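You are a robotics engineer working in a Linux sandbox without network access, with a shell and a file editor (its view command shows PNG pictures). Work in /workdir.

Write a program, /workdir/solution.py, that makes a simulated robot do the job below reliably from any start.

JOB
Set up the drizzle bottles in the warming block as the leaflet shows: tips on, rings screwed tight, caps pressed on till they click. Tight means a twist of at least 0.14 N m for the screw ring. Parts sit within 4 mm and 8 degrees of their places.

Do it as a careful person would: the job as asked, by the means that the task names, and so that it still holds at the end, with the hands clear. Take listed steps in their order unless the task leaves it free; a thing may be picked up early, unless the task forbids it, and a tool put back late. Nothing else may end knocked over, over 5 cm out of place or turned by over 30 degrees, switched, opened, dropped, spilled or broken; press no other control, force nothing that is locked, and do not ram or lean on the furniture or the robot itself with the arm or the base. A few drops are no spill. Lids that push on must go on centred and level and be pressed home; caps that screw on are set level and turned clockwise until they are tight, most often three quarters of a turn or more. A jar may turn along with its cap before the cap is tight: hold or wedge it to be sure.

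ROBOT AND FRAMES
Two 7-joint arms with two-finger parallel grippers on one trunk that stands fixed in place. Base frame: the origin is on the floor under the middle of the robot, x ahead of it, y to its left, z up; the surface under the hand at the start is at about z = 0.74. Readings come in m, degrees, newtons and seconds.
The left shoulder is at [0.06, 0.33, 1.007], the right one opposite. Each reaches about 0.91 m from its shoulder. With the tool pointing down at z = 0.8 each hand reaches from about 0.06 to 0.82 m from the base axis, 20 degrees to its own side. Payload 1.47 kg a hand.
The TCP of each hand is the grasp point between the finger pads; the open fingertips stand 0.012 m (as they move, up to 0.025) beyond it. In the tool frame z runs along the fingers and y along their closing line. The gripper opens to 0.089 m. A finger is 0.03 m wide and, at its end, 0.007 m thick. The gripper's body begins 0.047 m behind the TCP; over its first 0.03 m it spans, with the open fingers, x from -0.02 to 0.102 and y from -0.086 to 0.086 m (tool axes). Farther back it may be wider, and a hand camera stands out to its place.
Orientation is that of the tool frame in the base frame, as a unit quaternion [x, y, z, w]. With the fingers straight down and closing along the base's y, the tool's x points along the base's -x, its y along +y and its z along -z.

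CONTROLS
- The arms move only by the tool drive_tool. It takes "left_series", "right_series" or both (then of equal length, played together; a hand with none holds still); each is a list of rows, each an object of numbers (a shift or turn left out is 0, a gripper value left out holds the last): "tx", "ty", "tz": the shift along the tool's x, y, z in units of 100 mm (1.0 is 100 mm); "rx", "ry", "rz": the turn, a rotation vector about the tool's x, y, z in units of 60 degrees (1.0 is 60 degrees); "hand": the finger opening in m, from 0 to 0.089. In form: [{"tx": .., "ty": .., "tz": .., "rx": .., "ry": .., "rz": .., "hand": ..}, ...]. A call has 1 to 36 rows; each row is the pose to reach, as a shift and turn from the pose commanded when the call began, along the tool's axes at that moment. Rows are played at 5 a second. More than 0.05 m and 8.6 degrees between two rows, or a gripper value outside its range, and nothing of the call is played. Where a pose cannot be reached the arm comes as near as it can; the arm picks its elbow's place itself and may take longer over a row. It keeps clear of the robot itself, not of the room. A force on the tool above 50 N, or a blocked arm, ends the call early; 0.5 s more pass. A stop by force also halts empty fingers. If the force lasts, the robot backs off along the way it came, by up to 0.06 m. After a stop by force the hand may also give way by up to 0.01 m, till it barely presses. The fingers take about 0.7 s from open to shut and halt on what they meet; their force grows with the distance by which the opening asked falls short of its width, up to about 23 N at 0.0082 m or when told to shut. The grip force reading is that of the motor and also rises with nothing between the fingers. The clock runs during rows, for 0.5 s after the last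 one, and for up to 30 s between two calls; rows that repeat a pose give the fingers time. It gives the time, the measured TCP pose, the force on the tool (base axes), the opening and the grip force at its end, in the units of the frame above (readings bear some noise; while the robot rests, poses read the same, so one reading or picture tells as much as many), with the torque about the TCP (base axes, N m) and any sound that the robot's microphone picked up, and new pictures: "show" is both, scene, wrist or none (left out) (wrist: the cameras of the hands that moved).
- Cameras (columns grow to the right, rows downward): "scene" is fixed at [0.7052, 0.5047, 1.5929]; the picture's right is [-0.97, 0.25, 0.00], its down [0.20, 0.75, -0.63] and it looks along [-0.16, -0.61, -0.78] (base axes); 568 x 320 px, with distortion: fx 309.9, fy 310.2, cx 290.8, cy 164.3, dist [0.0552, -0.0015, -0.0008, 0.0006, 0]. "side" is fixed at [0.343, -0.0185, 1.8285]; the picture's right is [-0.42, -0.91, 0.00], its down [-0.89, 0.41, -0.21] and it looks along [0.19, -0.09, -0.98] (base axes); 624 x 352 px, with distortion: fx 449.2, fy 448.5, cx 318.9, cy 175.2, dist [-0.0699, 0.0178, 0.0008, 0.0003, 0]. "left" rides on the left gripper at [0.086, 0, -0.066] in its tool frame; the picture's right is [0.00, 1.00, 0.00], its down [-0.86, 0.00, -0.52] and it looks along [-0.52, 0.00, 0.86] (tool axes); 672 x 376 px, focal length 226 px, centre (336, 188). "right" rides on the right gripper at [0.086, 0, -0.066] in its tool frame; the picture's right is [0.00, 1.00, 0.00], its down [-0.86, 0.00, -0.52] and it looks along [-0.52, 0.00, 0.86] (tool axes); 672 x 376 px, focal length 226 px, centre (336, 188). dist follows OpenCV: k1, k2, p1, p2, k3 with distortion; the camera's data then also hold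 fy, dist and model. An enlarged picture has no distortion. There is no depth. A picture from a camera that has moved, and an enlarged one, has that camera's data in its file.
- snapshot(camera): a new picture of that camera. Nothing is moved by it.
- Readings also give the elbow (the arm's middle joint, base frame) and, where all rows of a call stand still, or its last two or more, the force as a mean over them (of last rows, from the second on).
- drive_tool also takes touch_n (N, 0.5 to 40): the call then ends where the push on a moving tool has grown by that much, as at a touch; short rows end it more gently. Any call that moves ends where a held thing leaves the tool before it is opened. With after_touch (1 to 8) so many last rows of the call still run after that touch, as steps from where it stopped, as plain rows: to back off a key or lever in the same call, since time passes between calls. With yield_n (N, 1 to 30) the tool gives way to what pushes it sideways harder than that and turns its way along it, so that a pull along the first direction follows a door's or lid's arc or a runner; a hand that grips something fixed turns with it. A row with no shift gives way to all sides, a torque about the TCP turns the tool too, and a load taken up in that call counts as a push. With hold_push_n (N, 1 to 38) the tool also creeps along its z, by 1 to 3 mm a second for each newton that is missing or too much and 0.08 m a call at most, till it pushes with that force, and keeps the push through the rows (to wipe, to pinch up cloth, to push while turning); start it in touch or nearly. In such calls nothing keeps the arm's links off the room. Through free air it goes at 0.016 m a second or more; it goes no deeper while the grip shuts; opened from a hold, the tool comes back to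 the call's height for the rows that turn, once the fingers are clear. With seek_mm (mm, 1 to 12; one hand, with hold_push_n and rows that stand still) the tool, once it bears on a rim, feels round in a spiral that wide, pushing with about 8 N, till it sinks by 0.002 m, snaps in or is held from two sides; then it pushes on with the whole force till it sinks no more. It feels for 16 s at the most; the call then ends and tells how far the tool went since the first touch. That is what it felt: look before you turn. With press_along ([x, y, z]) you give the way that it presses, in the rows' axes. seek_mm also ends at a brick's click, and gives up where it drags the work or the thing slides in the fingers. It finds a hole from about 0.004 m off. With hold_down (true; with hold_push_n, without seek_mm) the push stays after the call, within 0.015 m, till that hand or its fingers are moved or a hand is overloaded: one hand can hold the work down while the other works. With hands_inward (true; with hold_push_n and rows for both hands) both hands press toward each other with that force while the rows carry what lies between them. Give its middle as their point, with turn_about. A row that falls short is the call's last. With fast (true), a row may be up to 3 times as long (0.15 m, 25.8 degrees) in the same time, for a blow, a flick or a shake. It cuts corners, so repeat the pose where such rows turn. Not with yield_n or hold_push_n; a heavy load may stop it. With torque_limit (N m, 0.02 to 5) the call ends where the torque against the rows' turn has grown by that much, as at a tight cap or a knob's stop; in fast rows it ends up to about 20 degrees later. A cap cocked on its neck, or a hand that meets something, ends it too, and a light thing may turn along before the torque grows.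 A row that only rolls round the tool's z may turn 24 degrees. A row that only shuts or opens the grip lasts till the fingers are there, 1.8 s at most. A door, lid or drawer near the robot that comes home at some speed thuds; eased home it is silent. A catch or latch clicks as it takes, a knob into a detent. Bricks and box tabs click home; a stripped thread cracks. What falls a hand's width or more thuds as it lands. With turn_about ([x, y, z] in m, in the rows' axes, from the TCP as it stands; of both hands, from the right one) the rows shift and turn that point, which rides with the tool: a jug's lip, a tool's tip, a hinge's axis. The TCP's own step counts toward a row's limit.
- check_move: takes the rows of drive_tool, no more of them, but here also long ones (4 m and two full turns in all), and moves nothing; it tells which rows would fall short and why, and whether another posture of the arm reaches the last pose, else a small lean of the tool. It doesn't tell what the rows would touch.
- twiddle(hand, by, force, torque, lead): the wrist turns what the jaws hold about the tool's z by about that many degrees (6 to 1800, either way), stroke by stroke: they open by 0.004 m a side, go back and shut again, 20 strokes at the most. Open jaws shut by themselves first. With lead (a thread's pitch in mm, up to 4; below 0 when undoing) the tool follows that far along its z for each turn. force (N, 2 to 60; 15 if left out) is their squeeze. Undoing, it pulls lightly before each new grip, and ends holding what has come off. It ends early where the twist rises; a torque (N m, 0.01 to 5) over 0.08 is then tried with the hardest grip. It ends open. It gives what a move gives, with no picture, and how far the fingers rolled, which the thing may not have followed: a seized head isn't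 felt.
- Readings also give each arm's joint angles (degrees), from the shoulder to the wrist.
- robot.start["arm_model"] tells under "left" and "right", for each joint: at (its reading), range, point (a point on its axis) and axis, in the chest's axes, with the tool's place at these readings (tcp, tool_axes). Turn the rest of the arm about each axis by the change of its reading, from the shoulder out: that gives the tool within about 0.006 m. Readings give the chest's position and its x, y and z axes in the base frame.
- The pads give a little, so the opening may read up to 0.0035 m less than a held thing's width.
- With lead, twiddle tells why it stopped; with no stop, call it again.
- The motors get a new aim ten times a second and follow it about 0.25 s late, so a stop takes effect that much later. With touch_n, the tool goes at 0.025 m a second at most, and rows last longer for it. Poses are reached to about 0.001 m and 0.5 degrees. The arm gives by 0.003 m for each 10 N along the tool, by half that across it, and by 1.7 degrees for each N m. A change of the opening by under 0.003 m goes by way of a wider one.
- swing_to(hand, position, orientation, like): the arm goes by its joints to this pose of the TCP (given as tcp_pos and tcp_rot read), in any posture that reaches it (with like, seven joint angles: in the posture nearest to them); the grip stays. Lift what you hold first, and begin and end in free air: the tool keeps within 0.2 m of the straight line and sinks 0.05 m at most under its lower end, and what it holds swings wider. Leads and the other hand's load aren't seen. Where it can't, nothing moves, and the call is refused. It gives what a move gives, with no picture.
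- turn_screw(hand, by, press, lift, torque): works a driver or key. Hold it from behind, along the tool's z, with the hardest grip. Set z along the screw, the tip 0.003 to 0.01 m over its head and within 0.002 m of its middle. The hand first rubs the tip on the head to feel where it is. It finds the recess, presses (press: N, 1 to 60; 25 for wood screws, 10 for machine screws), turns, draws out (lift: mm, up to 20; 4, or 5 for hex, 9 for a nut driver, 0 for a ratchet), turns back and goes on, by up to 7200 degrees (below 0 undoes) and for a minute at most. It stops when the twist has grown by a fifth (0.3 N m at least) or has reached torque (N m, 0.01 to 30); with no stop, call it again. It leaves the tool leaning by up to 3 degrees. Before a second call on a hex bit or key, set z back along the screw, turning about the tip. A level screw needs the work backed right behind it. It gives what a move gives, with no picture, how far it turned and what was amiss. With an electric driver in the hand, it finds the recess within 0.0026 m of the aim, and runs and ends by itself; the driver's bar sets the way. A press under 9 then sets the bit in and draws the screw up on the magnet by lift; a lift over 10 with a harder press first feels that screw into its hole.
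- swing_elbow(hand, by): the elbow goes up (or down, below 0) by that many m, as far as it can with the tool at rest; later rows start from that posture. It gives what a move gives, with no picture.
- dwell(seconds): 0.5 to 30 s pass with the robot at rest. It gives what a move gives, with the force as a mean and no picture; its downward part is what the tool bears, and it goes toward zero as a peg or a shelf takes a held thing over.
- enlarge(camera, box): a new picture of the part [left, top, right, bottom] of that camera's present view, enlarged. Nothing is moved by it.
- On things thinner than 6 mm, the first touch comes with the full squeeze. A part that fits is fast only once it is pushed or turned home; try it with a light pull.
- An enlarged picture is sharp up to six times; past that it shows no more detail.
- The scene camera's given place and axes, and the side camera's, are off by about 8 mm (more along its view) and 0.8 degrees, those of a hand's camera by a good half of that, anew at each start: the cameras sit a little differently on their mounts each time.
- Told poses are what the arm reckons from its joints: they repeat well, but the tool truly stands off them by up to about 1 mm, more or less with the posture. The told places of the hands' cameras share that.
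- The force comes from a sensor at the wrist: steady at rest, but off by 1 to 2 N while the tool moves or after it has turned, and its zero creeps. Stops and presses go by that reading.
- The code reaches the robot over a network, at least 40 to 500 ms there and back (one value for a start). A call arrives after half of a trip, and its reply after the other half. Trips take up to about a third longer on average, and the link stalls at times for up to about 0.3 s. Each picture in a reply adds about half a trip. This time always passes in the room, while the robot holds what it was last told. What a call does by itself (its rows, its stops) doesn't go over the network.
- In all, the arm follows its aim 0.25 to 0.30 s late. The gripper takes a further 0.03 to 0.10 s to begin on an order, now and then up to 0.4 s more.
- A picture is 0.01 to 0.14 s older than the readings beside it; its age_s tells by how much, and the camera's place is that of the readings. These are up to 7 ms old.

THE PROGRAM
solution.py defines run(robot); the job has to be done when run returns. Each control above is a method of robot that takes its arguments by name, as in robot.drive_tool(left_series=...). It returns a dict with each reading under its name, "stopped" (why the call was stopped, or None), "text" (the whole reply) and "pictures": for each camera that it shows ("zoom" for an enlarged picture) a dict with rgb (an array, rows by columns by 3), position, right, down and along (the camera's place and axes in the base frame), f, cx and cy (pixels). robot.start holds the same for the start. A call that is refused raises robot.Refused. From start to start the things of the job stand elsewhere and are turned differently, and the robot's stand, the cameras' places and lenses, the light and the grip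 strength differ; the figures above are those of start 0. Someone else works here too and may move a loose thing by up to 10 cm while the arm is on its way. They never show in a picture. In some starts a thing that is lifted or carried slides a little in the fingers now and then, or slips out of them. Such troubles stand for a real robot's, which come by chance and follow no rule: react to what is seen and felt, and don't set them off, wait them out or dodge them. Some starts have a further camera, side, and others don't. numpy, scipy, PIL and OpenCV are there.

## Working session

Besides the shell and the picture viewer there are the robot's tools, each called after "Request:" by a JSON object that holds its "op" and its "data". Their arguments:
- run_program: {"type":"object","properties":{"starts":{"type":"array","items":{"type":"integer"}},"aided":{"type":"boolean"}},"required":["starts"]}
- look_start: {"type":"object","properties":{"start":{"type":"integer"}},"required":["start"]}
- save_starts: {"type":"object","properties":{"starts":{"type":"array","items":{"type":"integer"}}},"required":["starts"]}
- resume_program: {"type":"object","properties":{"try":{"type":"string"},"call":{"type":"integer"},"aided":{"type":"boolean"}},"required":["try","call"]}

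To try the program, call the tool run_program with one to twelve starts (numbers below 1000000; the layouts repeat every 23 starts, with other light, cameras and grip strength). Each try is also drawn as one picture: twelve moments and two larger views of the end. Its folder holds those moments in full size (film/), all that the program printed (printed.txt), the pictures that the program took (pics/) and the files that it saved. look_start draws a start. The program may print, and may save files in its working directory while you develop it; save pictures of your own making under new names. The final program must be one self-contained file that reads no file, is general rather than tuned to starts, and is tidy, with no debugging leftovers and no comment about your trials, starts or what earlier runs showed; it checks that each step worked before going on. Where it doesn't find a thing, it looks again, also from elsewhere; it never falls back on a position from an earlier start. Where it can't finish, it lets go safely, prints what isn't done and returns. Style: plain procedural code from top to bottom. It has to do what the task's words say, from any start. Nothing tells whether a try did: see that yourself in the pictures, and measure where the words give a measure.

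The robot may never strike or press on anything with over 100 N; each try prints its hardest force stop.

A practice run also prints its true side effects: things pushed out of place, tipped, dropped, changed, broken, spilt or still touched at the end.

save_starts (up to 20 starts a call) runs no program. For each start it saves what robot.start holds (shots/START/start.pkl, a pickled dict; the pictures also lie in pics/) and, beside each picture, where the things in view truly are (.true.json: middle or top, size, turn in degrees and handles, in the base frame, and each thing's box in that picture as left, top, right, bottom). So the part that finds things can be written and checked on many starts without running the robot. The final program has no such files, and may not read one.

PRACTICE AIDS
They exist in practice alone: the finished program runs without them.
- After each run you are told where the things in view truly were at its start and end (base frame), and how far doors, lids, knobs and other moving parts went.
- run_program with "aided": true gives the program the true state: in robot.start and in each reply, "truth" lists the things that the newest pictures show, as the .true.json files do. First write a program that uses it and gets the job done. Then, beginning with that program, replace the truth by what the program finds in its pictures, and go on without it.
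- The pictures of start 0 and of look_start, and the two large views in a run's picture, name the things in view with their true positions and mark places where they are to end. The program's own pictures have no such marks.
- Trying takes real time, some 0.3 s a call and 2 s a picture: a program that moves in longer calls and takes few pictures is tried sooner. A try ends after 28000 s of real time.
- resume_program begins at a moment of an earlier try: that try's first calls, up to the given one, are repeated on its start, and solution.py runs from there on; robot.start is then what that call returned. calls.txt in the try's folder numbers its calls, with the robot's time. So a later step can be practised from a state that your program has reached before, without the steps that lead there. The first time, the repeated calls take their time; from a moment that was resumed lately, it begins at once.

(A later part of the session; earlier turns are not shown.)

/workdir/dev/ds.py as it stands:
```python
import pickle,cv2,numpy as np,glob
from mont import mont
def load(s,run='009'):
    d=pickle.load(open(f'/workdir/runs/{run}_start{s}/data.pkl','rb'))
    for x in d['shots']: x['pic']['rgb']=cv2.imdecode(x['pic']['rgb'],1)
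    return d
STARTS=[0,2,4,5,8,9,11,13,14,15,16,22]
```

```bash
cd /workdir/dev; cat src/p50_job.py; cat src/dbg.py dbg.py 2>/dev/null; cat lib.py ds2.py ed.py
```

```text
# ---------------------------------------------------------------------------------------------
# Handling one part
# ---------------------------------------------------------------------------------------------
def forget(part):
    world["parts"] = [other for other in world["parts"] if other is not part]


def holds(hand, kind):
    return -0.0035 < opening_of(hand) - WIDTH[kind] < 0.002


def open_wells(part):
    """The wells that a part may go to, if it's the turn of its kind."""
    level = list(SEAT).index(part["kind"])
    if level != min(len(stack_in(well)) for well in WELLS):
        return []
    return [well for well in WELLS
            if len(stack_in(well)) == level and (level > 0 or part["colour"] in (world["labels"][well], "unknown"))]


def plan_for(part):
    """A plan to seat a part or, failing that, to lay it where it can be taken better."""
    return (plan_seating(part, open_wells(part)) if open_wells(part) else None) or plan_relay(part)


def feel_toward(robot, hand, target, step, force=4.0):
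    """Moves toward target till the tool touches something. Returns the reply and how far it stayed short."""
    way = unit(target[:3, 3] - tool_pose(hand)[:3, 3])
    reply = glide(robot, hand, target, step, touch_n=force)
    return reply, (target[:3, 3] - tool_pose(hand)[:3, 3]) @ way


def let_go(robot, hand, kind, back):
    set_opening(robot, hand, OPEN_FOR[kind])
    world["held"].pop(hand, None)
    glide(robot, hand, backed_off(tool_pose(hand), back))


def poise(robot, part, plan):
    """Takes a hand to a part and plans anew from a close look, till the plan stands. Returns that plan."""
    for looks in range(4):
        hand, ready = plan["hand"], backed_off(plan["pick"], APPROACH)
        if looks and alike(ready, tool_pose(hand)) and length(ready[:3, 3] - tool_pose(hand)[:3, 3]) < 0.08:
            move(robot, hand, ready)
            return plan
        make_room(robot, hand)
        set_opening(robot, hand, OPEN_FOR[part["kind"]])
        travel(robot, hand, ready, plan["pick_joints"])
        look_closely(robot, hand, part)
        plan = plan_for(part)
        if plan is None:
            break
    raise RuntimeError(f"no grasp suits a {part['kind']}")


def take_up(robot, part, plan):
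    """Grasps a loose part and lifts it."""
    part["tries"] += 1
    plan = poise(robot, part, plan)
    kind, hand, pick = part["kind"], plan["hand"], plan["pick"]
    _, short = feel_toward(robot, hand, backed_off(pick, 0.012), 0.015)
    if short < 0.003:
        reply, short = feel_toward(robot, hand, pick, 0.002)
        if short < 0.004:
            if reply["stopped"]:
                glide(robot, hand, backed_off(tool_pose(hand), 0.0015))
            set_opening(robot, hand, 0.0)
            if holds(hand, kind):
                part.update(grip=inverse(tool_pose(hand)) @ pick @ inverse(plan["tool"]), tries=0,
                            lay_at=None if plan["well"] is not None else round(tilt_of(plan["target"])))
                world["held"][hand] = part
                forget(part)
                move(robot, hand, shifted(tool_pose(hand), 0.05 * UP))
                return
    world["failed"].append((hand, pick))
    let_go(robot, hand, kind, APPROACH - 0.01)
    raise RuntimeError(f"a {kind} wasn't grasped")


def lay_down(robot, hand):
    """Puts the held part down on a free spot."""
    part = world["held"][hand]
    kind, tool = part["kind"], inverse(part["grip"])
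    tilts = ([] if part["lay_at"] is None else [part["lay_at"]]) + list(REST_TILTS[kind]) + [125]
    option = next((option for option in (lay_option(hand, part, tool, tilt) for tilt in tilts)
                   if np.isfinite(option["cost"])), None)
    if option is None:
        spot = frame(tool_pose(hand)[:3, :3], free_spots(part)[0])
        option = dict(put=within_reach(hand, shifted(spot, 0.1 * UP), spot[:3, 3]), put_joints=None)
    travel(robot, hand, shifted(option["put"], 0.04 * UP), option["put_joints"])
    _, short = feel_toward(robot, hand, shifted(option["put"], 0.008 * UP), 0.015)
    if short < 0.002:
        feel_toward(robot, hand, shifted(option["put"], (-0.006 if "target" in option else -0.1) * UP), 0.002, 3.0)
    part["pose"] = tool_pose(hand) @ part["grip"]
    part.update(pose=squared_up(part, 45), tries=0)
    world["parts"].append(part)
    let_go(robot, hand, kind, 0.05)


def press_cap(robot, hand, put, heard):
    """Presses a cap that has found the nozzle till it clicks. Returns whether it did."""
    for force in (8.0, 16.0, 25.0):
        if "snap" not in heard:
            heard = feel_toward(robot, hand, shifted(put, -0.012 * UP), 0.0015, force)[0].get("heard") or ""
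    return "snap" in heard


def seat(robot, hand, option):
    """Lowers the held part into a well or onto the bottle there and lets go once it's home."""
    part, well = world["held"][hand], option["well"]
    kind = part["kind"]
    part["tries"] += 1
    travel(robot, hand, shifted(option["put"], HOVER[kind] * UP), option["put_joints"])
    if not find_seat(robot, hand, well):
        world["doubtful"].add(well)
        raise RuntimeError(f"the seat for a {kind} doesn't look as it should")
    find_grip(robot, hand)
    target = frame(option["target"][:3, :3], seat_pose(kind, well)[:3, 3])
    put = target @ inverse(part["grip"])
    if not np.isfinite(place_option(hand, kind, inverse(part["grip"]), target[None], 0.02, stack_in(well))["cost"]):
        raise RuntimeError(f"a {kind} has shifted in the fingers")
    move(robot, hand, shifted(put, HOVER[kind] * UP))
    reply, short = feel_toward(robot, hand, shifted(put, (ENTRY[kind] + 0.005) * UP), 0.015)
    if short < 0.002:
        move(robot, hand, shifted(put, (ENTRY[kind] + 0.003) * UP))
        reply, _ = feel_toward(robot, hand, shifted(put, -0.006 * UP), 0.002)
    for force in (8.0, 12.0, 15.0) * (kind == "bottle"):
        if 0.002 < tool_pose(hand)[2, 3] - put[2, 3] < WELL_DEPTH - 0.004:
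            feel_toward(robot, hand, shifted(put, -0.006 * UP), 0.002, force)
    home = holds(hand, kind) and tool_pose(hand)[2, 3] - put[2, 3] < 0.0035
    if home and kind == "cap":
        home = press_cap(robot, hand, put, reply.get("heard") or "")
    if not home:
        glide(robot, hand, shifted(put, HOVER[kind] * UP))
        raise RuntimeError(f"a {kind} didn't go home")
    part.update(pose=target, well=well, fast=kind != "ring", tries=0)
    world["parts"].append(part)
    let_go(robot, hand, kind, 0.07)
    if inspect(robot, hand, part) is None:
        world["doubtful"].add(well)


def deliver(robot, hand):
    """Seats the held part if that can be done, else puts it down."""
    part = world["held"][hand]
    wells = open_wells(part) if part["lay_at"] is None and part["tries"] < 4 and not world["doubtful"] else []
    option = min((seat_option(hand, part, inverse(part["grip"]), well) for well in wells),
                 key=lambda option: option["cost"], default=None)
    if option is not None and np.isfinite(option["cost"]):
        seat(robot, hand, option)
    else:
        lay_down(robot, hand)


def poise_over(robot, part):
    """Takes the handier hand over a seated part. Returns the hand and the tool's axes for gripping it from above."""
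    upright = frame(tool_axes(0.0, 0.0), RING_GRIP * UP)
    options = {hand: seat_option(hand, dict(kind="ring"), upright, part["well"], 0.015) for hand in HANDS}
    hand = min(HANDS, key=lambda hand: options[hand]["cost"])
    make_room(robot, hand)
    set_opening(robot, hand, OPEN_FOR["ring"])
    ready = within_reach(hand, backed_off(options[hand]["put"], 0.075), centre_of(part))
    if ready is None:
        raise RuntimeError("a well is out of reach")
    travel(robot, hand, ready, options[hand]["put_joints"])
    return hand, options[hand]["put"][:3, :3]


def tighten(robot, ring):
    """Screws a ring that sits on its thread down till it's tight."""
    hand, axes = poise_over(robot, ring)
    ready, over = tool_pose(hand), inspect(robot, hand, ring)
    if over is None:
        world["doubtful"].add(ring["well"])
        raise RuntimeError("a ring isn't on its bottle")
    grasp = frame(axes, ring["pose"][:3, 3] + RING_GRIP * UP)
    move(robot, hand, ready)
    if (feel_toward(robot, hand, backed_off(grasp, 0.025), 0.015)[1] > 0.003
            or feel_toward(robot, hand, grasp, 0.003)[1] > 0.003):
        glide(robot, hand, ready)
        raise RuntimeError("the fingers didn't get round a ring")
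    stopped = None
    for _ in range(4):
        stopped = stopped or note(robot.twiddle(hand=hand, by=800, force=20, torque=TIGHT, lead=1000 * THREAD_PITCH))["stopped"]
    glide(robot, hand, backed_off(tool_pose(hand), 0.03))
    travel(robot, hand, ready)
    ring["pose"] = shifted(ring["pose"], (stack_in(ring["well"])[0]["pose"][2, 3] + SEAT["ring"] - ring["pose"][2, 3]) * UP)
    over = inspect(robot, hand, ring)
    ring["fast"] = "torque asked for" in (stopped or "") and over is not None and abs(over) < 0.003
    if not ring["fast"]:
        ring["pose"] = shifted(ring["pose"], np.clip(over or 0.0, 0.0, THREAD_START - SEAT["ring"]) * UP)
        raise RuntimeError("a ring isn't tight yet")


def review(robot, well):
    """Looks at what stands in a well and strikes the topmost part off if it isn't there."""
    stack = stack_in(well)
    if stack:
        hand, _ = poise_over(robot, stack[-1])
        if inspect(robot, hand, stack[-1]) is None:
            forget(stack[-1])
            world["surveyed"] = False
            return
    world["doubtful"].discard(well)


# ---------------------------------------------------------------------------------------------
# The job
# ---------------------------------------------------------------------------------------------
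def steps_left():
    done = {(part["kind"], part["well"]) for part in world["parts"] if part["well"] is not None and part["fast"]}
    return [(kind, well) for kind in SEAT for well in WELLS if (kind, well) not in done]


def fetch_next(robot):
    """Takes up the part whose turn it is, but first any that the set-up bottles would box in."""
    loose = sorted((part for part in world["parts"] if part["well"] is None), key=lambda part: (part["tries"], -tilt_of(part["pose"])))
    due = [part for part in loose if open_wells(part)]
    boxed_in = (part for part in loose if part["kind"] != "bottle" and not open_wells(part) and gets_boxed_in(part))
    in_the_way = (part for part in loose for other in due if 0 < length(centre_of(part) - centre_of(other)) < 0.09)
    for part, plan in itertools.chain(((part, plan_relay(part)) for part in boxed_in if part["tries"] < 2),
                                      ((part, plan_seating(part, open_wells(part))) for part in due),
                                      ((part, plan_relay(part)) for part in itertools.chain(due, in_the_way))):
        if plan is not None:
            return take_up(robot, part, plan)
    world["surveyed"] = False
    raise RuntimeError(f"no {steps_left()[0][0]} is at hand")


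def next_step(robot):
    slack = [part for part in world["parts"] if part["well"] is not None and not part["fast"]]
    if world["held"]:
        deliver(robot, next(iter(world["held"])))
    elif not world["surveyed"]:
        survey(robot)
    elif world["doubtful"]:
        review(robot, min(world["doubtful"]))
    elif slack:
        tighten(robot, slack[0])
    else:
        fetch_next(robot)


def take_stock(robot):
    """After a setback: notes whether a held part has been lost."""
    note(robot.dwell(seconds=1.0))
    for hand, part in list(world["held"].items()):
        if not holds(hand, part["kind"]):
            del world["held"][hand]
            world["surveyed"] = False


def begin(robot):
    world.clear()
    world.update(parts=[], held={}, failed=[], mirages=[], doubtful=set(), calibrated=set(), surveyed=False, block=None,
                 labels=None, mount={hand: frame() for hand in HANDS}, dice=np.random.default_rng(0))
    pictures = note(robot.start)["pictures"]
    world["lens"] = {hand: (pictures[hand]["f"], np.array(pictures[hand]["rgb"].shape[1::-1], float)) for hand in HANDS}
    load_arms(robot.start)


def finish(robot):
    """Puts down what is held and takes the hands clear."""
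    for action in [functools.partial(lay_down, robot, hand) for hand in world["held"]] + [functools.partial(rest, robot)] * 2:
        try:
            action()
        except (RuntimeError, robot.Refused) as trouble:
            print(trouble)
    left = [f"{kind} at well {well + 1}" for kind, well in steps_left()]
    print("Not done (wells count from the right): " + ", ".join(left) if left else "All three bottles are set up.")


def run(robot):
    begin(robot)
    setbacks = 0
    for _ in range(MOST_STEPS):
        if setbacks > MOST_SETBACKS or not (steps_left() or world["doubtful"]):
            break
        try:
            next_step(robot)
        except (RuntimeError, robot.Refused) as trouble:
            print("Setback:", trouble)
            setbacks += 1
            take_stock(robot)
    finish(robot)


# ======== development hooks
import pickle, time, sys, traceback
np.set_printoptions(precision=1,suppress=True,linewidth=170)
_LOG=open('log.txt','w'); SHOTS=[]; LAST={'truth':[],'fit':None}
KINDS={'drizzle bottle':'bottle','piping tip':'tip','screw ring':'ring','tip cap':'cap'}
def log(*a):
    print(f"{world.get('reading',{}).get('clock',0):6.1f}",*a,file=_LOG,flush=True)
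def pack(p):
    q=dict(p); q['rgb']=cv2.imencode('.png',p['rgb'])[1]; return q
def mm(v): return np.round(np.asarray(v)*1e3,1)
def err(part):
    T=[t for t in LAST['truth'] if KINDS.get(t['name'])==part['kind']]
    if not T: return ''
    c=centre_of(part); t=min(T,key=lambda t:length(np.array(t['centre'])-c))
    return f"err{mm(c-np.array(t['centre']))} tilt {tilt_of(part['pose']):.0f}/{t['tilt']}"
def snap_world():
    import copy
    return copy.deepcopy({k:v for k,v in world.items() if k not in('reading','dice')}|{'reading':{k:v for k,v in world['reading'].items() if k!='pictures'}})
def hook(name,before=None,after=None):
    f=globals()[name]
    def g(*a,**k):
        s=before(*a,**k) if before else None
        r=f(*a,**k)
        if after: after(r,s,*a,**k)
        return r
    globals()[name]=g
class Spy:
    def __init__(s,r): s.r=r; s.Refused=r.Refused; s.start=r.start
    def __getattr__(s,n):
        f=getattr(s.r,n)
        def g(**k):
            try: r=f(**k)
            except s.Refused as e: log('   REFUSED',n,str(e)[:300]); raise
            if r.get('truth'): LAST['truth']=r['truth']
            if n=='enlarge':
                h=k['camera']; st=[x.name for x in traceback.extract_stack()]
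                tag=[x for x in st if x in('survey','look_closely','find_seat','find_grip','inspect')][-1]
                SHOTS.append(dict(tag=tag,hand=h,pic=pack(r['pictures']['zoom']),tool=tool_pose(h),opening=opening_of(h),truth=r.get('truth'),world=snap_world(),clock=world['reading']['clock']))
            elif n=='twiddle': log('   twiddle',r.get('fingers rolled'),r.get('strokes'),r['stopped'],r.get('heard'),r[k['hand']+'_tcp_pos'],r[k['hand']+'_ft_force'],r[k['hand']+'_joint angles'][6])
            else:
                if r['stopped'] and 'as much as was asked' not in r['stopped']: log('   STOPPED',n,r['stopped'][:250])
                if r.get('heard'): log('   heard',r['heard'])
                if 'short' in r['text'] or 'near as' in r['text']: log('   TEXT',[l for l in r['text'].splitlines() if 'short' in l or 'near as' in l])
            return r
        return g
def plan_txt(p):
    t=p['tool']; return f"{p['hand']} w{p['well']} c{p['cost']:.1f} pick{angle_between(p['pick'][:3,2],-UP):.0f} b{np.degrees(np.arctan2(t[0,2],-t[2,2])):.0f}"
def after_survey(r,s,robot):
    log('survey',world['labels'],'block',mm(world['block'][:3,3]),f"cpu{time.process_time()-s:.0f}")
    LAST['truth']=[t for x in SHOTS if x['tag']=='survey' and x['truth'] for t in x['truth']][-200:]
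    for p in world['parts']:
        if p['well'] is None: log('   ',p['kind'],p['colour'],f"{p['share']:.2f}",mm(centre_of(p)).round(),f"t{tilt_of(p['pose']):.0f}",err(p))
hook('survey',lambda robot:time.process_time(),after_survey)
hook('take_up',lambda robot,part,plan:log('TAKE',part['kind'],part['colour'],mm(centre_of(part)).round(),f"t{tilt_of(part['pose']):.0f}",plan_txt(plan)),
     lambda r,s,robot,part,plan:log('   held',[(h,opening_of(h)) for h in world['held']]))
hook('poise',None,lambda r,s,*a:log('   plan',plan_txt(r)))
hook('polish',None,lambda r,s,*a:LAST.update(fit=r))
hook('fit_near',None,lambda r,s,*a:LAST.update(fit=r))
hook('look_closely',lambda robot,hand,part:centre_of(part),lambda r,s,robot,hand,part:log(f"   close #{len(SHOTS)-2} {LAST['fit']['share']:.2f} moved{mm(centre_of(part)-s)}",part['colour'],err(part)))
hook('seat',lambda robot,hand,o:log('SEAT',world['held'][hand]['kind'],hand,o['well'],f"c{o['cost']:.1f}"))
hook('lay_down',lambda robot,hand:log('LAY',world['held'][hand]['kind'],world['held'][hand]['lay_at']))
hook('tighten',lambda robot,ring:log('TIGHTEN',ring['well']))
hook('review',lambda robot,w:log('REVIEW',w))
def seat_at(well): return (stack_in(well)[-1]['pose'] if stack_in(well) else world['block'])[:3,3].copy()
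hook('find_seat',lambda robot,hand,well:seat_at(well),lambda r,s,robot,hand,well:log(f"   seat #{len(SHOTS)-2}",r,f"moved{mm(seat_at(well)-s)}",*([f"{LAST['fit']['share']:.2f}",err(stack_in(well)[-1])] if stack_in(well) else [mm(world['block'][:3,3])])))
def held_now(hand): p=world['held'][hand]; return dict(p,pose=tool_pose(hand)@p['grip'])
hook('find_grip',lambda robot,hand:held_now(hand),lambda r,s,robot,hand:log(f"   grip #{len(SHOTS)-1} {LAST['fit']['share']:.2f} moved{mm(centre_of(held_now(hand))-centre_of(s))} turned{angle_between(s['pose'][:3,2],held_now(hand)['pose'][:3,2]):.1f}",'prior',err(s),'fit',err(held_now(hand))))
hook('inspect',lambda robot,hand,part:centre_of(part),lambda r,s,robot,hand,part:log(f"   inspect #{len(SHOTS)-2} {LAST['fit']['share']:.2f}",None if r is None else mm(r),f"moved{mm(centre_of(part)-s)[:2]}",err(LAST['fit'])))
hook('feel_toward',None,lambda r,s,robot,hand,*a:(r[0]['stopped'] or r[1]>0.002) and log(f"   feel short {mm(r[1])} F{r[0][hand+'_ft_force']} open {opening_of(hand)}",'touch' if r[0]['stopped'] else ''))
hook('take_stock',lambda robot:log('SETBACK',sys.exc_info()[1]))
_run=run
def run(robot):
    try: _run(Spy(robot))
    except Exception: log(traceback.format_exc()); print(traceback.format_exc())
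    log('END',steps_left(),f"cpu{time.process_time():.0f}")
    pickle.dump(SHOTS,open('shots.pkl','wb'))
import glob,time,sys
for _f in sorted(glob.glob('/workdir/dev/src/p*.py')): exec(compile(open(_f).read(),_f,'exec'))
from ds import *
np.set_printoptions(precision=2,suppress=True,linewidth=170)
def views_of(d):
    V=[]
    for x in d['shots']:
        v=make_view(x['pic'],x['hand'],x['tool'],x['opening']); v['tag']=x['tag']; v['thing']=x.get('thing'); v['rgb']=x['pic']['rgb']; V.append(v)
    return V
import os
def setup(s):
    """views + calibration (cached)"""
    d=load(s); V=views_of(d); f=f'/workdir/dev/cache_{s}.pkl'
    b=np.array([t for t in d['truth'] if t['name']=='warming block'][0]['centre'])+[0,0,.028]
    world['mount']={h:frame() for h in HANDS}; world['parts']=[]; world['held']={}; world['mirages']=[]
    if os.path.exists(f): world['mount']=pickle.load(open(f,'rb'))
    else:
        for h in HANDS:
            vs=[v for v in V if v['hand']==h and v['tag']!='close']
            vs=[v for v in vs if v['tag']=='cal']+vs[2:4]
            x,share=fit_edges(vs,block_outline,lambda x,v: inverse(v['told']@nudge(x))@frame(at=b),[0.005,0.005,0.008]+[0.6]*3,[0.008,0.006,0.004,0.002,0.001,0.0005,0.0005])
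            world['mount'][h]=nudge(x)
        pickle.dump(world['mount'],open(f,'wb'))
    world['block']=frame(at=b)
    world['board']=world['block']@frame(at=[BOARD_AHEAD,0,-0.062]); load_arms(d['start'])
    return d,V
KIND={'drizzle bottle':'bottle','piping tip':'tip','screw ring':'ring','tip cap':'cap'}
def draw(v,kind,pose,img=None,col=(0,255,0),z=1):
    img=cv2.resize(np.ascontiguousarray(v['rgb'][...,::-1]),None,fx=z,fy=z,interpolation=cv2.INTER_CUBIC) if img is None else img
    p,uv,n,_=visible_edges(v,outline_of({kind:0.0}),inverse(camera_of(v))@pose,[])
    for a in uv: cv2.circle(img,tuple(np.round(((a+0.5)*z-0.5)*16).astype(int)),10,col,-1,cv2.LINE_AA,4)
    return img

import json
def truth_world(s,rng=np.random.default_rng(0)):
    st=pickle.load(open(f'/workdir/shots/{s}/start.pkl','rb')); load_arms(st); note(st)
    T={}
    for f in glob.glob(f'/workdir/shots/{s}/pics/*.true.json'):
        j=json.load(open(f)); j=j if isinstance(j,list) else j.get('things',j)
        for t in j: T[t['name'],tuple(t['centre'])]=t
    T=list(T.values())
    b=np.array([t for t in T if t['name']=='warming block'][0]['centre'])+[0,0,.028]
    world.update(block=frame(at=b),parts=[],held={},failed=[],surveyed=True); world['board']=world['block']@frame(at=[0.06,0,-0.062])
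    for t in T:
        if t['name'] in KIND:
            k=KIND[t['name']]; yaw=t['yaw'] if t['tilt']==0 else rng.uniform(0,360); c=np.array(t['centre'])
            if 10<t['tilt']<60:
                e=c[:2]-world['board'][:2,3]; o=np.abs(e)-BOARD_SIZE[:2]/2; i=o.argmax(); yaw=np.degrees(np.arctan2(*(np.eye(2)[i]*np.sign(e))[::-1]))
            if s==8 and t['tilt']==92: yaw=90
            R=turn(UP,yaw)@turn([0,1,0],t['tilt'])
            world['parts'].append(dict(kind=k,pose=frame(R,c-R[:,2]*HEIGHT[k]/2),well=None))
def seat_all(kinds):
    for k in kinds:
        for w,p in enumerate([p for p in world['parts'] if p['kind']==k]):
            p['pose']=shifted(seat_pose(k,w),-0.009*UP*(k=='ring')); p['well']=w
from lib import *
def shots(run,s):
    S=pickle.load(open(f'/workdir/runs/{run}_start{s}/shots.pkl','rb'))
    for x in S: x['pic']['rgb']=cv2.imdecode(x['pic']['rgb'],1)
    return S
def enter(x):
    import copy
    world.clear(); world.update(copy.deepcopy(x['world'])); world['dice']=np.random.default_rng(0)
def view(x):
    v=make_view(x['pic'],x['hand'],x['tool'],x['opening']); v['rgb']=x['pic']['rgb']; return v
def sub(f,a,b):
    f='/workdir/dev/'+f; s=open(f).read(); assert s.count(a)==1,(f,a,s.count(a)); open(f,'w').write(s.replace(a,b))
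```

```bash
cd /workdir/runs; ls; ls 011_start16; cat 011_start16/log.txt | cut -c1-190 | head -170
```

```text
003_start0
004_start0
005_start0
006_start0
007_start0
008_start0
008_start11
008_start8
008_start9
009_start0
009_start11
009_start13
009_start14
009_start15
009_start16
009_start2
009_start22
009_start4
009_start5
009_start8
009_start9
010_start0
010_start5
011_start11
011_start12
011_start13
011_start15
011_start16
011_start17
011_start18
011_start19
011_start22
011_start4
011_start8
011_start9
calls.txt
film
film.png
log.txt
pics
printed.txt
shots.pkl
solution.py
  80.0 survey ['pink', 'white', 'dark'] block [615.1  29.3 806.7] cpu61
  80.0     bottle white 0.58 [706. 154. 811.] t0 err[-0.7  1.  -1.3] tilt 0/0
  80.0     bottle pink 0.50 [721.  78. 811.] t0 err[-0.2  0.9 -0.8] tilt 0/0
  80.0     bottle dark 0.46 [754. 337. 812.] t0 err[-0.9  0.   0.2] tilt 0/0
  80.0     ring white 0.64 [ 505. -332.  749.] t0 err[ 1.6 -0.5 -0.6] tilt 0/0
  80.0     ring white 0.59 [718. -44. 761.] t0 err[ 0.5 -0.6 -0.7] tilt 0/0
  80.0     ring white 0.55 [ 786. -143.  761.] t0 err[ 0.6 -0.3 -1.3] tilt 0/0
  80.0     cap red 0.81 [ 601. -301.  760.] t0 err[ 0.4 -0.4 -1.4] tilt 0/0
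  80.0     cap red 0.77 [ 486. -204.  748.] t0 err[ 0.4 -0.8 -1.3] tilt 0/0
  80.0     cap red 0.77 [475. -57. 749.] t0 err[ 0.1 -0.6  0.2] tilt 0/0
  80.0     tip steel 0.65 [ 777. -255.  770.] t0 err[ 0.2 -0.3 -1.6] tilt 0/0
  80.0     tip steel 0.52 [ 596. -258.  770.] t0 err[ 0.4 -0.4 -2. ] tilt 0/0
  80.0     tip steel 0.25 [587. -83. 757.] t107 err[ -9.  175.  -14.6] tilt 107/0
  80.0 TAKE bottle white [706. 154. 811.] t0 left w1 c0.4 pick0 b0
 126.0    close #18 0.63 moved[ 0.4 -1.2  0.6] white err[-0.3 -0.2 -0.6] tilt 0/0
 128.1    plan left w1 c-1.1 pick0 b0
 137.0    held [('left', 0.044)]
 137.0 SEAT bottle left 1 c0.1
 142.9    seat #20 True moved[-0.6  1.1  1.1] [614.5  30.5 807.8]
 142.9    grip #22 0.40 moved[-0.4  0.3  0.2] turned0.4 prior err[-1.   0.  -0.5] tilt 0/0 fit err[-1.4  0.3 -0.3] tilt 0/0
 153.5    feel short 6.0 F[-0.2, -0.1, 0.2] open 0.044 touch
 159.7    inspect #23 0.36 -0.7 moved[-0.  -0.7] err[-2.2 -0.3 -0.9] tilt 1/0
 159.7 TAKE bottle pink [721.  78. 811.] t0 left w0 c1.4 pick10 b10
 168.2    close #25 0.63 moved[-0.9 -0.4 -0. ] pink err[-1.   0.5 -0.8] tilt 0/0
 170.3    plan left w0 c-0.2 pick10 b10
 179.2    held [('left', 0.044)]
 179.2 SEAT bottle left 0 c0.2
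 186.9    seat #27 True moved[-0.5 -0.5  0.6] [614.   29.9 808.4]
 186.9    grip #29 0.56 moved[ 0.3 -0.6 -0.4] turned0.4 prior err[-1.3  1.6 -0.8] tilt 0/0 fit err[-1.   1.  -1.2] tilt 1/0
 197.6    feel short 4.5 F[-0.2, 0.0, 0.3] open 0.044 touch
 203.9    inspect #30 0.44 -0.6 moved[0.1 0.2] err[-0.6  0.5 -0.2] tilt 0/0
 203.9 TAKE bottle dark [754. 337. 812.] t0 left w2 c0.6 pick10 b10
 215.2    close #32 0.59 moved[ 0.3 -0.1 -0.4] dark err[-0.7 -0.1 -0.2] tilt 0/0
 217.4    plan left w2 c-0.8 pick10 b10
 226.0    held [('left', 0.044)]
 226.0 SEAT bottle left 2 c0.1
 231.6    seat #34 True moved[ 1.3  0.6 -0.7] [615.3  30.5 807.7]
 231.6    grip #36 0.59 moved[ 0.3 -0.5 -0.6] turned0.4 prior err[ 0.4 -0.4  0.1] tilt 0/0 fit err[ 0.8 -0.9 -0.5] tilt 0/0
 242.2    feel short 5.2 F[-0.4, 0.0, -0.7] open 0.044 touch
 249.6    inspect #37 0.46 0.3 moved[-0.4  0.9] err[-0.6  0.1  0.1] tilt 0/0
 249.6 TAKE tip steel [ 777. -255.  770.] t0 right w0 c2.9 pick10 b10
 267.7    close #39 0.57 moved[-0.2 -0.2 -1. ] steel err[ 0.  -0.4 -2.6] tilt 0/0
 270.3    plan right w0 c1.6 pick10 b10
 278.7    held [('right', 0.0207)]
 278.7 SEAT tip right 0 c0.0
 283.2    seat #41 True moved[-1.4 -2.5 -1.3] 0.63 err[-0.  -1.5 -1.6] tilt 1/0
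 283.2    grip #43 0.69 moved[ 1.1 -1.9  1.4] turned1.3 prior err[-1.   0.6 -3.7] tilt 0/1 fit err[ 0.  -1.4 -2.4] tilt 1/1
 290.3    feel short 5.6 F[-0.3, -0.3, 0.5] open 0.0207 touch
 296.4    inspect #44 0.61 0.2 moved[0.2 0.6] err[ 0.6 -0.6 -1.4] tilt 0/0
 296.4 TAKE tip steel [ 596. -258.  770.] t0 right w1 c1.5 pick0 b0
 305.7    close #46 0.63 moved[ 0.3 -0.2  0.6] steel err[ 0.6 -0.6 -1.4] tilt 0/0
 308.4    plan right w1 c-0.1 pick0 b0
 316.6    held [('right', 0.0207)]
 316.6 SEAT tip right 1 c0.4
 325.7    seat #48 True moved[ 1.1 -0.5  1. ] 0.37 err[ 0.6 -0.9  0.7] tilt 0/0
 325.7    grip #50 0.73 moved[ 0.3 -1.  -0.8] turned1.0 prior err[-0.1  0.9 -1. ] tilt 0/1 fit err[ 0.1 -0.1 -1.8] tilt 1/1
 333.2    feel short 3.1 F[-0.4, 0.1, 0.6] open 0.0207 touch
 339.3    inspect #51 0.64 -2.7 moved[-0.4  0.4] err[ 0.4 -0.7 -2. ] tilt 0/0
 339.3 SETBACK no tip is at hand
 386.5 survey ['pink', 'white', 'dark'] block [615.3  30.5 807.7] cpu26
 386.5     ring white 0.65 [720. -44. 762.] t11 err[ 1.6 -1.1 -0.2] tilt 11/0
 386.5     ring white 0.64 [ 503. -332.  749.] t0 err[ 0.4 -0.6 -1.4] tilt 0/0
 386.5     ring white 0.54 [ 786. -143.  760.] t0 err[ 0.7 -0.  -1.5] tilt 0/0
 386.5     cap red 0.84 [ 602. -301.  761.] t0 err[ 0.6  0.  -0.1] tilt 0/0
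 386.5     cap red 0.74 [ 486. -204.  748.] t0 err[ 0.1 -0.7 -0.9] tilt 0/0
 386.5     cap red 0.65 [475. -56. 749.] t0 err[ 0.2 -0.4 -0.2] tilt 0/0
 386.5     tip steel 0.48 [ 766. -374.  748.] t107 err[ 0.5  0.1 -0.3] tilt 107/107
 386.5 TAKE tip steel [ 766. -374.  748.] t107 right w2 c9.2 pick7 b100
 422.2    close #63 0.63 moved[ 0.2 -0.4 -1.2] steel err[ 0.7 -0.3 -1.5] tilt 107/107
 424.3    plan right w2 c8.6 pick7 b100
 432.9    held [('right', 0.0204)]
 432.9 SEAT tip right 2 c1.6
 444.5    seat #65 True moved[-0.7 -1.1  0. ] 0.50 err[-0.7 -0.8 -0.3] tilt 0/0
 444.5    grip #67 0.59 moved[ 0.4 -1.1 -2. ] turned1.2 prior err[ 0.5 -0.6 -0.5] tilt 0/1 fit err[ 1.  -1.7 -2.5] tilt 1/1
 451.8    feel short 4.6 F[0.3, -0.6, 0.8] open 0.0204 touch
 457.9    inspect #68 0.53 -0.9 moved[0.6 0.4] err[ 0.3 -0.4 -1.2] tilt 0/0
 457.9 TAKE ring white [720. -44. 762.] t11 right w0 c2.6 pick11 b0
 467.7    close #70 0.82 moved[-1.5  0.5 -0.9] white err[ 0.1 -0.5 -1.1] tilt 0/0
 470.3    plan right w0 c3.0 pick10 b10
 478.8    held [('right', 0.0352)]
 478.8 SEAT ring right 0 c0.1
 485.3    seat #72 True moved[-0.2 -0.3  0.2] 0.49 err[ 0.5 -0.7 -1.4] tilt 1/0
 485.3    grip #74 0.73 moved[ 0.4 -1.2  0.6] turned0.7 prior err[ 0.1 -0.  -1.1] tilt 0/0 fit err[ 0.4 -1.3 -0.5] tilt 0/0
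 494.3    feel short 6.6 F[0.3, 0.6, 0.4] open 0.0352 touch
 500.4    inspect #75 0.53 -0.3 moved[-0.1 -0.1] err[ 0.3 -1.  -1.7] tilt 0/0
 500.4 TIGHTEN 0
 507.8    inspect #77 0.49 0.0 moved[0.  0.4] err[ 0.3 -0.7 -1.3] tilt 0/0
 514.7    twiddle 800.0 6 None None [0.6148, -0.0459, 0.8993] [0.2, 0.2, -0.2] 145.5
 567.6    twiddle 800.0 6 None None [0.6151, -0.0464, 0.8956] [0.0, -0.1, -0.3] 52.0
 629.3    twiddle 10.0 2 the twist at the wrist rose to the torque asked for None [0.6151, -0.0463, 0.8955] [0.1, -0.2, -0.2] 72.1
 647.6    inspect #79 0.39 0.3 moved[-0.2  0.1] err[ 0.1 -0.5 -1. ] tilt 1/0
 647.6 TAKE ring white [ 503. -332.  749.] t0 right w1 c0.9 pick0 b0
 656.9    close #81 0.74 moved[ 0.3 -0.3  0.6] white err[ 0.7 -0.8 -0.8] tilt 0/0
 660.0    plan right w1 c-0.6 pick0 b0
 668.4    held [('right', 0.0359)]
 668.4 SEAT ring right 1 c0.8
 677.7    seat #83 True moved[ 0.   0.1 -1.3] 0.32 err[ 1.6 75.6 -0.6] tilt 1/0
 677.7    grip #85 0.66 moved[ 0.6 -0.7 -0.3] turned0.4 prior err[ 0.6  0.2 -0.5] tilt 0/0 fit err[ 1.2 -0.4 -0.8] tilt 1/0
 687.3    feel short 5.3 F[0.0, 0.1, 0.2] open 0.0359 touch
 693.5    inspect #86 0.56 0.1 moved[ 0.  -0.2] err[ 0.4 -0.9 -0.5] tilt 0/0
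 693.5 TIGHTEN 1
 706.2    inspect #88 0.61 0.9 moved[-1.1  0.7] err[-0.7 -0.2  0.3] tilt 0/0
 713.9    twiddle 800.0 6 None None [0.6146, 0.0304, 0.8995] [1.9, -2.8, 0.5] -144.8
 766.1    twiddle 800.0 6 None None [0.6149, 0.0294, 0.8959] [-0.6, -0.1, 0.3] -50.1
 827.2    twiddle 10.0 2 the twist at the wrist rose to the torque asked for None [0.6144, 0.0291, 0.8957] [-0.4, -0.1, 0.5] -69.9
 846.0    inspect #90 0.56 -0.1 moved[-0.8  0.9] err[-0.5  0.8 -0.7] tilt 0/0
 846.0 TAKE ring white [ 786. -143.  760.] t0 right w2 c3.6 pick20 b20
 863.5    close #92 0.70 moved[-0.6 -0.2 -1.4] white err[ 0.1 -0.2 -2.9] tilt 0/0
 866.5    plan right w2 c2.5 pick20 b20
 875.1    held [('right', 0.0352)]
 875.1 SEAT ring right 2 c0.1
 880.6    seat #94 True moved[ 0.1 -0.4 -0.1] 0.61 err[ 0.5 -0.7 -0.4] tilt 1/0
 880.6    grip #96 0.63 moved[ 0.2 -1.9  1.2] turned0.3 prior err[ 0.   1.1 -2.5] tilt 0/0 fit err[ 0.2 -0.8 -1.3] tilt 0/0
 889.8    feel short 4.8 F[0.4, 0.2, 0.4] open 0.0352 touch
 895.9    inspect #97 0.58 -0.9 moved[ 0.6 -0.5] err[ 0.9 -1.4 -1.3] tilt 0/0
 895.9 TIGHTEN 2
 911.4    inspect #99 0.46 -0.1 moved[-1.3  1.2] err[-0.4 -0.2 -0.6] tilt 0/0
 918.2    twiddle 800.0 6 None None [0.6148, 0.1063, 0.9005] [1.9, -2.7, 0.4] -122.8
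 970.0    twiddle 800.0 6 None None [0.6135, 0.1072, 0.8987] [0.0, 0.7, -0.1] -28.2
1030.8    twiddle 10.0 2 the twist at the wrist rose to the torque asked for None [0.6141, 0.1066, 0.8988] [0.0, 0.0, 0.1] -50.4
1049.5    inspect #101 0.40 0.2 moved[0.3 0.3] err[-0.2  0.1 -0.2] tilt 1/0
1049.5 TAKE cap red [ 602. -301.  761.] t0 right w0 c0.5 pick0 b0
1062.3    close #103 0.84 moved[ 0.3 -0.4 -0.4] red err[ 0.8 -0.3 -0.5] tilt 0/0
1065.0    plan right w0 c-0.8 pick0 b0
1073.4    held [('right', 0.0141)]
1073.4 SEAT cap right 0 c0.1
1081.5    seat #105 True moved[-0.3  0.3 -0.3] 0.51 err[-0.2 -0.3 -1.7] tilt 0/0
1081.5    grip #107 0.71 moved[ 0.3 -1.6  0.4] turned0.5 prior err[-0.3  0.8 -1.4] tilt 0/0 fit err[-0.  -0.8 -1.1] tilt 0/0
1086.7    heard snap
1089.1    feel short 6.2 F[-0.3, -0.2, 0.5] open 0.0141 touch
1095.2    inspect #108 0.64 0.1 moved[0.6 0.3] err[ 0.5 -0.3 -1.6] tilt 0/0
1095.2 TAKE cap red [ 486. -204.  748.] t0 left w2 c1.2 pick0 b0
1112.7    close #110 0.77 moved[-0.2  1.3  0. ] red err[-0.   0.6 -0.8] tilt 0/0
1115.4    plan left w2 c-0.4 pick0 b0
1123.8    held [('left', 0.0141)]
1123.8 SEAT cap left 2 c0.0
1131.7    seat #112 True moved[ 0.4 -0.5  1. ] 0.43 err[ 0.3 -0.3  0.6] tilt 1/0
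1131.7    grip #114 0.75 moved[-1.2 -0.4  0.4] turned0.6 prior err[ 0.4  0.7 -1.3] tilt 0/0 fit err[-0.8  0.2 -0.9] tilt 1/0
1136.7    heard snap
1139.2    feel short 4.8 F[-0.7, 0.4, -0.2] open 0.0141 touch
1145.3    inspect #115 0.77 -1.3 moved[-0.4  0.3] err[-0.7  0.2 -0.7] tilt 0/0
1145.3 TAKE cap red [475. -56. 749.] t0 left w1 c0.6 pick0 b0
1154.7    close #117 0.81 moved[-0.5  0.4 -0. ] red err[-0.3 -0.1 -0.3] tilt 0/0
1157.3    plan left w1 c-0.9 pick0 b0
1165.6    held [('left', 0.0141)]
1165.6 SEAT cap left 1 c0.1
1178.0    seat #119 True moved[ 0.1  0.  -0.1] 0.26 err[-0.4  0.8 -0.7] tilt 0/0
1178.0    grip #121 0.70 moved[-0.4  0.9 -1.1] turned0.6 prior err[ 0.6  0.7 -0.7] tilt 0/0 fit err[ 0.1  1.6 -1.8] tilt 1/0
1190.2 SETBACK a cap didn't go home
1191.8 SEAT cap left 1 c0.1
1201.5    seat #122 True moved[ 0.2 -0.6  0.4] 0.33 err[-0.2  0.3 -0.2] tilt 1/0
1201.5    grip #124 0.62 moved[-0.6 -0.7 -0.3] turned0.4 prior err[ 1.1 -0.9 -1.4] tilt 0/1 fit err[ 0.5 -1.6 -1.7] tilt 0/1
1213.8 SETBACK a cap didn't go home
1215.4 SEAT cap left 1 c0.1
1219.5    seat #125 True moved[-0.1  0.4  1. ] 0.30 err[-0.2  0.7  0.7] tilt 1/0
1219.5    grip #127 0.70 moved[0.8 0.3 0.7] turned0.2 prior err[-0.6 -1.2 -1.7] tilt 0/1 fit err[ 0.2 -0.8 -1. ] tilt 0/1
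1231.9 SETBACK a cap didn't go home
1233.5 SEAT cap left 1 c0.1
1237.7    seat #128 True moved[ 0.1 -0.4 -1. ] 0.37 err[-0.1  0.3 -0.3] tilt 1/0
1237.7    grip #130 0.71 moved[-0.2  0.   0.1] turned0.2 prior err[ 0.2 -1.2 -1.3] tilt 0/1 fit err[-0.  -1.2 -1.3] tilt 0/1
1250.3 SETBACK a cap didn't go home
1251.9 LAY cap None
1262.4    feel short 4.0 F[-0.2, -0.3, 0.5] open 0.0141 touch
1265.1 TAKE cap red [460.  80. 748.] t0 left w1 c-0.6 pick0 b0
1271.3    close #131 0.68 moved[ 0.3 -1.1  0.9] red err[-0.4 -0.  -0.1] tilt 0/0
1274.1    plan left w1 c-0.9 pick0 b0
1282.6    held [('left', 0.0141)]
1282.6 SEAT cap left 1 c0.1
1289.5    seat #133 True moved[-0.4  0.3  0.6] 0.38 err[-0.6  0.4  0.3] tilt 0/0
1289.5    grip #135 0.59 moved[-0.8  1.  -1.6] turned0.8 prior err[ 0.3  0.2 -0.2] tilt 0/0 fit err[-0.6  1.3 -1.8] tilt 1/0
```

```bash
cd /workdir/runs; head -60 011_start12/log.txt | cut -c1-190; cat /workdir/dev/t21.py; cat /workdir/dev/mont.py; free -m
```

```text
  74.5 survey ['pink', 'white', 'dark'] block [564.7 -70.9 806.8] cpu60
  74.5     bottle dark 0.62 [651. 392. 762.] t90 err[-0.2  0.1  0. ] tilt 90/90
  74.5     bottle pink 0.52 [672. 164. 812.] t0 err[ 0.1 -0.  -0.1] tilt 0/0
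  74.5     bottle white 0.47 [513.  99. 812.] t0 err[-0.3 -0.2 -0.4] tilt 0/0
  74.5     ring white 0.72 [ 465. -258.  756.] t28 err[-0.4 -1.7 -1.8] tilt 28/31
  74.5     ring white 0.65 [ 603. -410.  760.] t0 err[-1.1 -0.7 -1.8] tilt 0/0
  74.5     ring white 0.61 [ 438. -146.  748.] t0 err[-0.5 -0.8 -1.8] tilt 0/0
  74.5     cap red 0.75 [ 718. -420.  760.] t0 err[-1.  -0.9 -1.4] tilt 0/0
  74.5     cap red 0.59 [433. -30. 748.] t0 err[-0.2 -0.6 -0.9] tilt 0/0
  74.5     cap red 0.58 [ 476. -307.  759.] t0 err[-0.5 -1.  -1.8] tilt 0/0
  74.5     tip steel 0.53 [675. -53. 772.] t0 err[-0.6 -1.4 -0. ] tilt 0/0
  74.5     tip steel 0.51 [639.  -4. 772.] t0 err[-0.4 -0.7 -0.1] tilt 0/0
  74.5     tip steel 0.47 [ 534. -230.  772.] t0 err[-0.9 -0.5 -0.4] tilt 0/0
  74.5 TAKE tip steel [639.  -4. 772.] t0 right wNone c0.8 pick0 b0
 112.6    close #18 0.58 moved[-0.5 -0.5 -1.9] steel err[-0.9 -1.2 -2. ] tilt 0/0
 115.0    plan right wNone c-0.0 pick0 b0
 123.2    held [('right', 0.0205)]
 123.2 LAY tip 0
 130.9    feel short 2.7 F[0.4, -0.1, 0.4] open 0.0205 touch
 133.6 TAKE bottle dark [651. 392. 762.] t90 left w2 c5.8 pick50 b-40
 150.2    close #20 0.55 moved[-0.1 -0.6 -1.2] white err[-0.3 -0.5 -1.2] tilt 90/90
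 152.6    plan left w1 c2.9 pick50 b-40
 161.3    held [('left', 0.044)]
 161.3 SEAT bottle left 1 c1.1
 172.9    seat #22 True moved[0.4 0.7 1. ] [565.  -70.2 807.8]
 172.9    grip #24 0.52 moved[ 1.6 -0.1  0.5] turned1.5 prior err[ 0.3  0.1 -0.7] tilt 0/0 fit err[ 1.9  0.  -0.2] tilt 1/0
 179.4    feel short 43.7 F[2.1, -0.2, -1.1] open 0.044 touch
 184.8    feel short 6.9 F[0.6, 0.9, 0.1] open 0.044 touch
 190.6    inspect #25 0.39 0.1 moved[-1.7  0.2] err[-0.7 -0.  -0.1] tilt 0/0
 190.6 TAKE bottle pink [672. 164. 812.] t0 left w0 c0.8 pick10 b10
 200.2    close #27 0.57 moved[-0.4 -0.1 -0.2] pink err[-0.4 -0.1 -0.3] tilt 0/0
 202.3    plan left w0 c-0.7 pick10 b10
 210.7    held [('left', 0.044)]
 210.7 SEAT bottle left 0 c0.2
 218.0    seat #29 True moved[-0.5  0.   0.1] [564.5 -70.2 807.9]
 218.0    grip #31 0.50 moved[-0.6  0.6 -3.9] turned0.5 prior err[ 0.  -0.4  2.9] tilt 0/0 fit err[-0.6  0.2 -1. ] tilt 0/0
 228.6    feel short 4.4 F[0.2, 0.3, 0.4] open 0.044 touch
 234.9    inspect #32 0.49 -0.4 moved[ 0.7 -0.4] err[-0.6  0.7 -0.5] tilt 0/0
 234.9 SETBACK no bottle is at hand
 279.3 survey ['pink', 'white', 'dark'] block [564.5 -70.2 807.9] cpu40
 279.3     bottle white 0.52 [513.  98. 812.] t0 err[-0.2 -0.7 -0.1] tilt 0/0
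 279.3     ring white 0.69 [ 439. -147.  750.] t13 err[ 0.4 -1.8 -0.3] tilt 13/0
 279.3     ring white 0.69 [ 464. -258.  756.] t30 err[-0.5 -1.6 -1.9] tilt 30/31
 279.3     ring white 0.61 [ 603. -411.  758.] t0 err[-1.1 -2.4 -4.1] tilt 0/0
 279.3     cap red 0.81 [ 718. -420.  759.] t0 err[-1.  -1.4 -2.4] tilt 0/0
 279.3     cap red 0.67 [433. -30. 748.] t0 err[-0.4 -0.7 -0.6] tilt 0/0
 279.3     cap red 0.54 [ 475. -307.  759.] t0 err[-0.7 -1.3 -1.8] tilt 0/0
 279.3     tip steel 0.57 [675. -53. 772.] t0 err[-0.8 -0.9  0.3] tilt 0/0
 279.3     tip steel 0.55 [ 699. -261.  770.] t0 err[-0.1 -1.  -2.2] tilt 0/0
 279.3     tip steel 0.46 [ 535. -230.  771.] t0 err[-0.2 -0.  -1.2] tilt 0/0
 279.3 SETBACK no bottle is at hand
 350.0 survey ['pink', 'white', 'dark'] block [564.5 -70.2 807.9] cpu45
 350.0     bottle white 0.49 [513.  99. 812.] t0 err[-0.2 -0.4 -0.4] tilt 0/0
 350.0     ring white 0.75 [ 464. -258.  756.] t29 err[-0.6 -1.5 -2.2] tilt 29/31
 350.0     ring white 0.74 [ 439. -146.  748.] t0 err[-0.3 -0.6 -1.6] tilt 0/0
 350.0     ring white 0.60 [ 603. -410.  760.] t0 err[-0.8 -0.9 -1.9] tilt 0/0
 350.0     cap red 0.76 [433. -30. 748.] t0 err[-0.2 -0.7 -0.6] tilt 0/0
 350.0     cap red 0.70 [ 718. -420.  759.] t0 err[-1.1 -0.8 -1.7] tilt 0/0
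 350.0     cap red 0.61 [ 475. -307.  759.] t0 err[-0.7 -0.7 -1.8] tilt 0/0
 350.0     tip steel 0.60 [ 698. -261.  771.] t0 err[-0.5 -0.7 -1.1] tilt 0/0
from ds2 import *
np.set_printoptions(precision=3)
for s in (0,5):
    S=shots('010',s); n=next(i for i,x in enumerate(S) if x['tag']!='survey'); enter(S[n]); world['parts']=[]
    V=[view(x) for x in S[:n]]; boxes=boxes_of([])
    far=world["board"][0, 3] + BOARD_SIZE[0] / 2 + 0.02
    table = [(far + 0.26) / 2, world["board"][1, 3]], [(far - 0.26) / 2, 0.6]
    spots=np.array(busy_spots(V,TABLE_Z+0.12,*table,boxes,100))
    T={tuple(t['centre']) for x in S[:n] for t in x['truth'] if t['name']=='drizzle bottle'}
    for c in T:
        top=np.array(c)+0.045*UP; d=length(spots[:,:2]-top[:2]); k=d.argmin()
        vs=views_on(V,spots[k],boxes); f=best_of(scan(vs,'bottle',spots[k],0.012,boxes))
        g=best_of(scan(views_on(V,top,boxes),'bottle',top,0.012,boxes))
        print(s,c,'rank',k,'of',len(spots),'d',round(d[k],3),[V.index(v) if 0 else [i for i,u in enumerate(V) if u is v][0] for v in vs],f and (round(f['share'],2),centre_of(f)),g and round(g['share'],2))
import cv2,numpy as np,sys
def mont(files,cols,out='/workdir/dev/m1.png',scale=1.0,flip=False,crop=None):
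    ims=[cv2.imread(f) if isinstance(f,str) else f for f in files]
    if flip: ims=[i[::-1,::-1] for i in ims]
    if crop: ims=[i[:,crop[0]:crop[1]] for i in ims]
    H=max(i.shape[0] for i in ims);W=max(i.shape[1] for i in ims)
    ims=[cv2.copyMakeBorder(np.ascontiguousarray(i),0,H-i.shape[0],0,W-i.shape[1],0) for i in ims]
    while len(ims)%cols: ims.append(ims[0]*0)
    m=np.vstack([np.hstack(ims[i:i+cols]) for i in range(0,len(ims),cols)])
    if scale!=1: m=cv2.resize(m,None,fx=scale,fy=scale,interpolation=cv2.INTER_AREA if scale<1 else cv2.INTER_CUBIC)
    cv2.imwrite(out,m)
if __name__=='__main__':
    d=sys.argv[1]; mont([d+'/'+n+'.png' for n in sys.argv[3:]],int(sys.argv[2]))
               total        used        free      shared  buff/cache   available
Mem:            3984         345        3304          13         563        3638
Swap:              0           0           0
```

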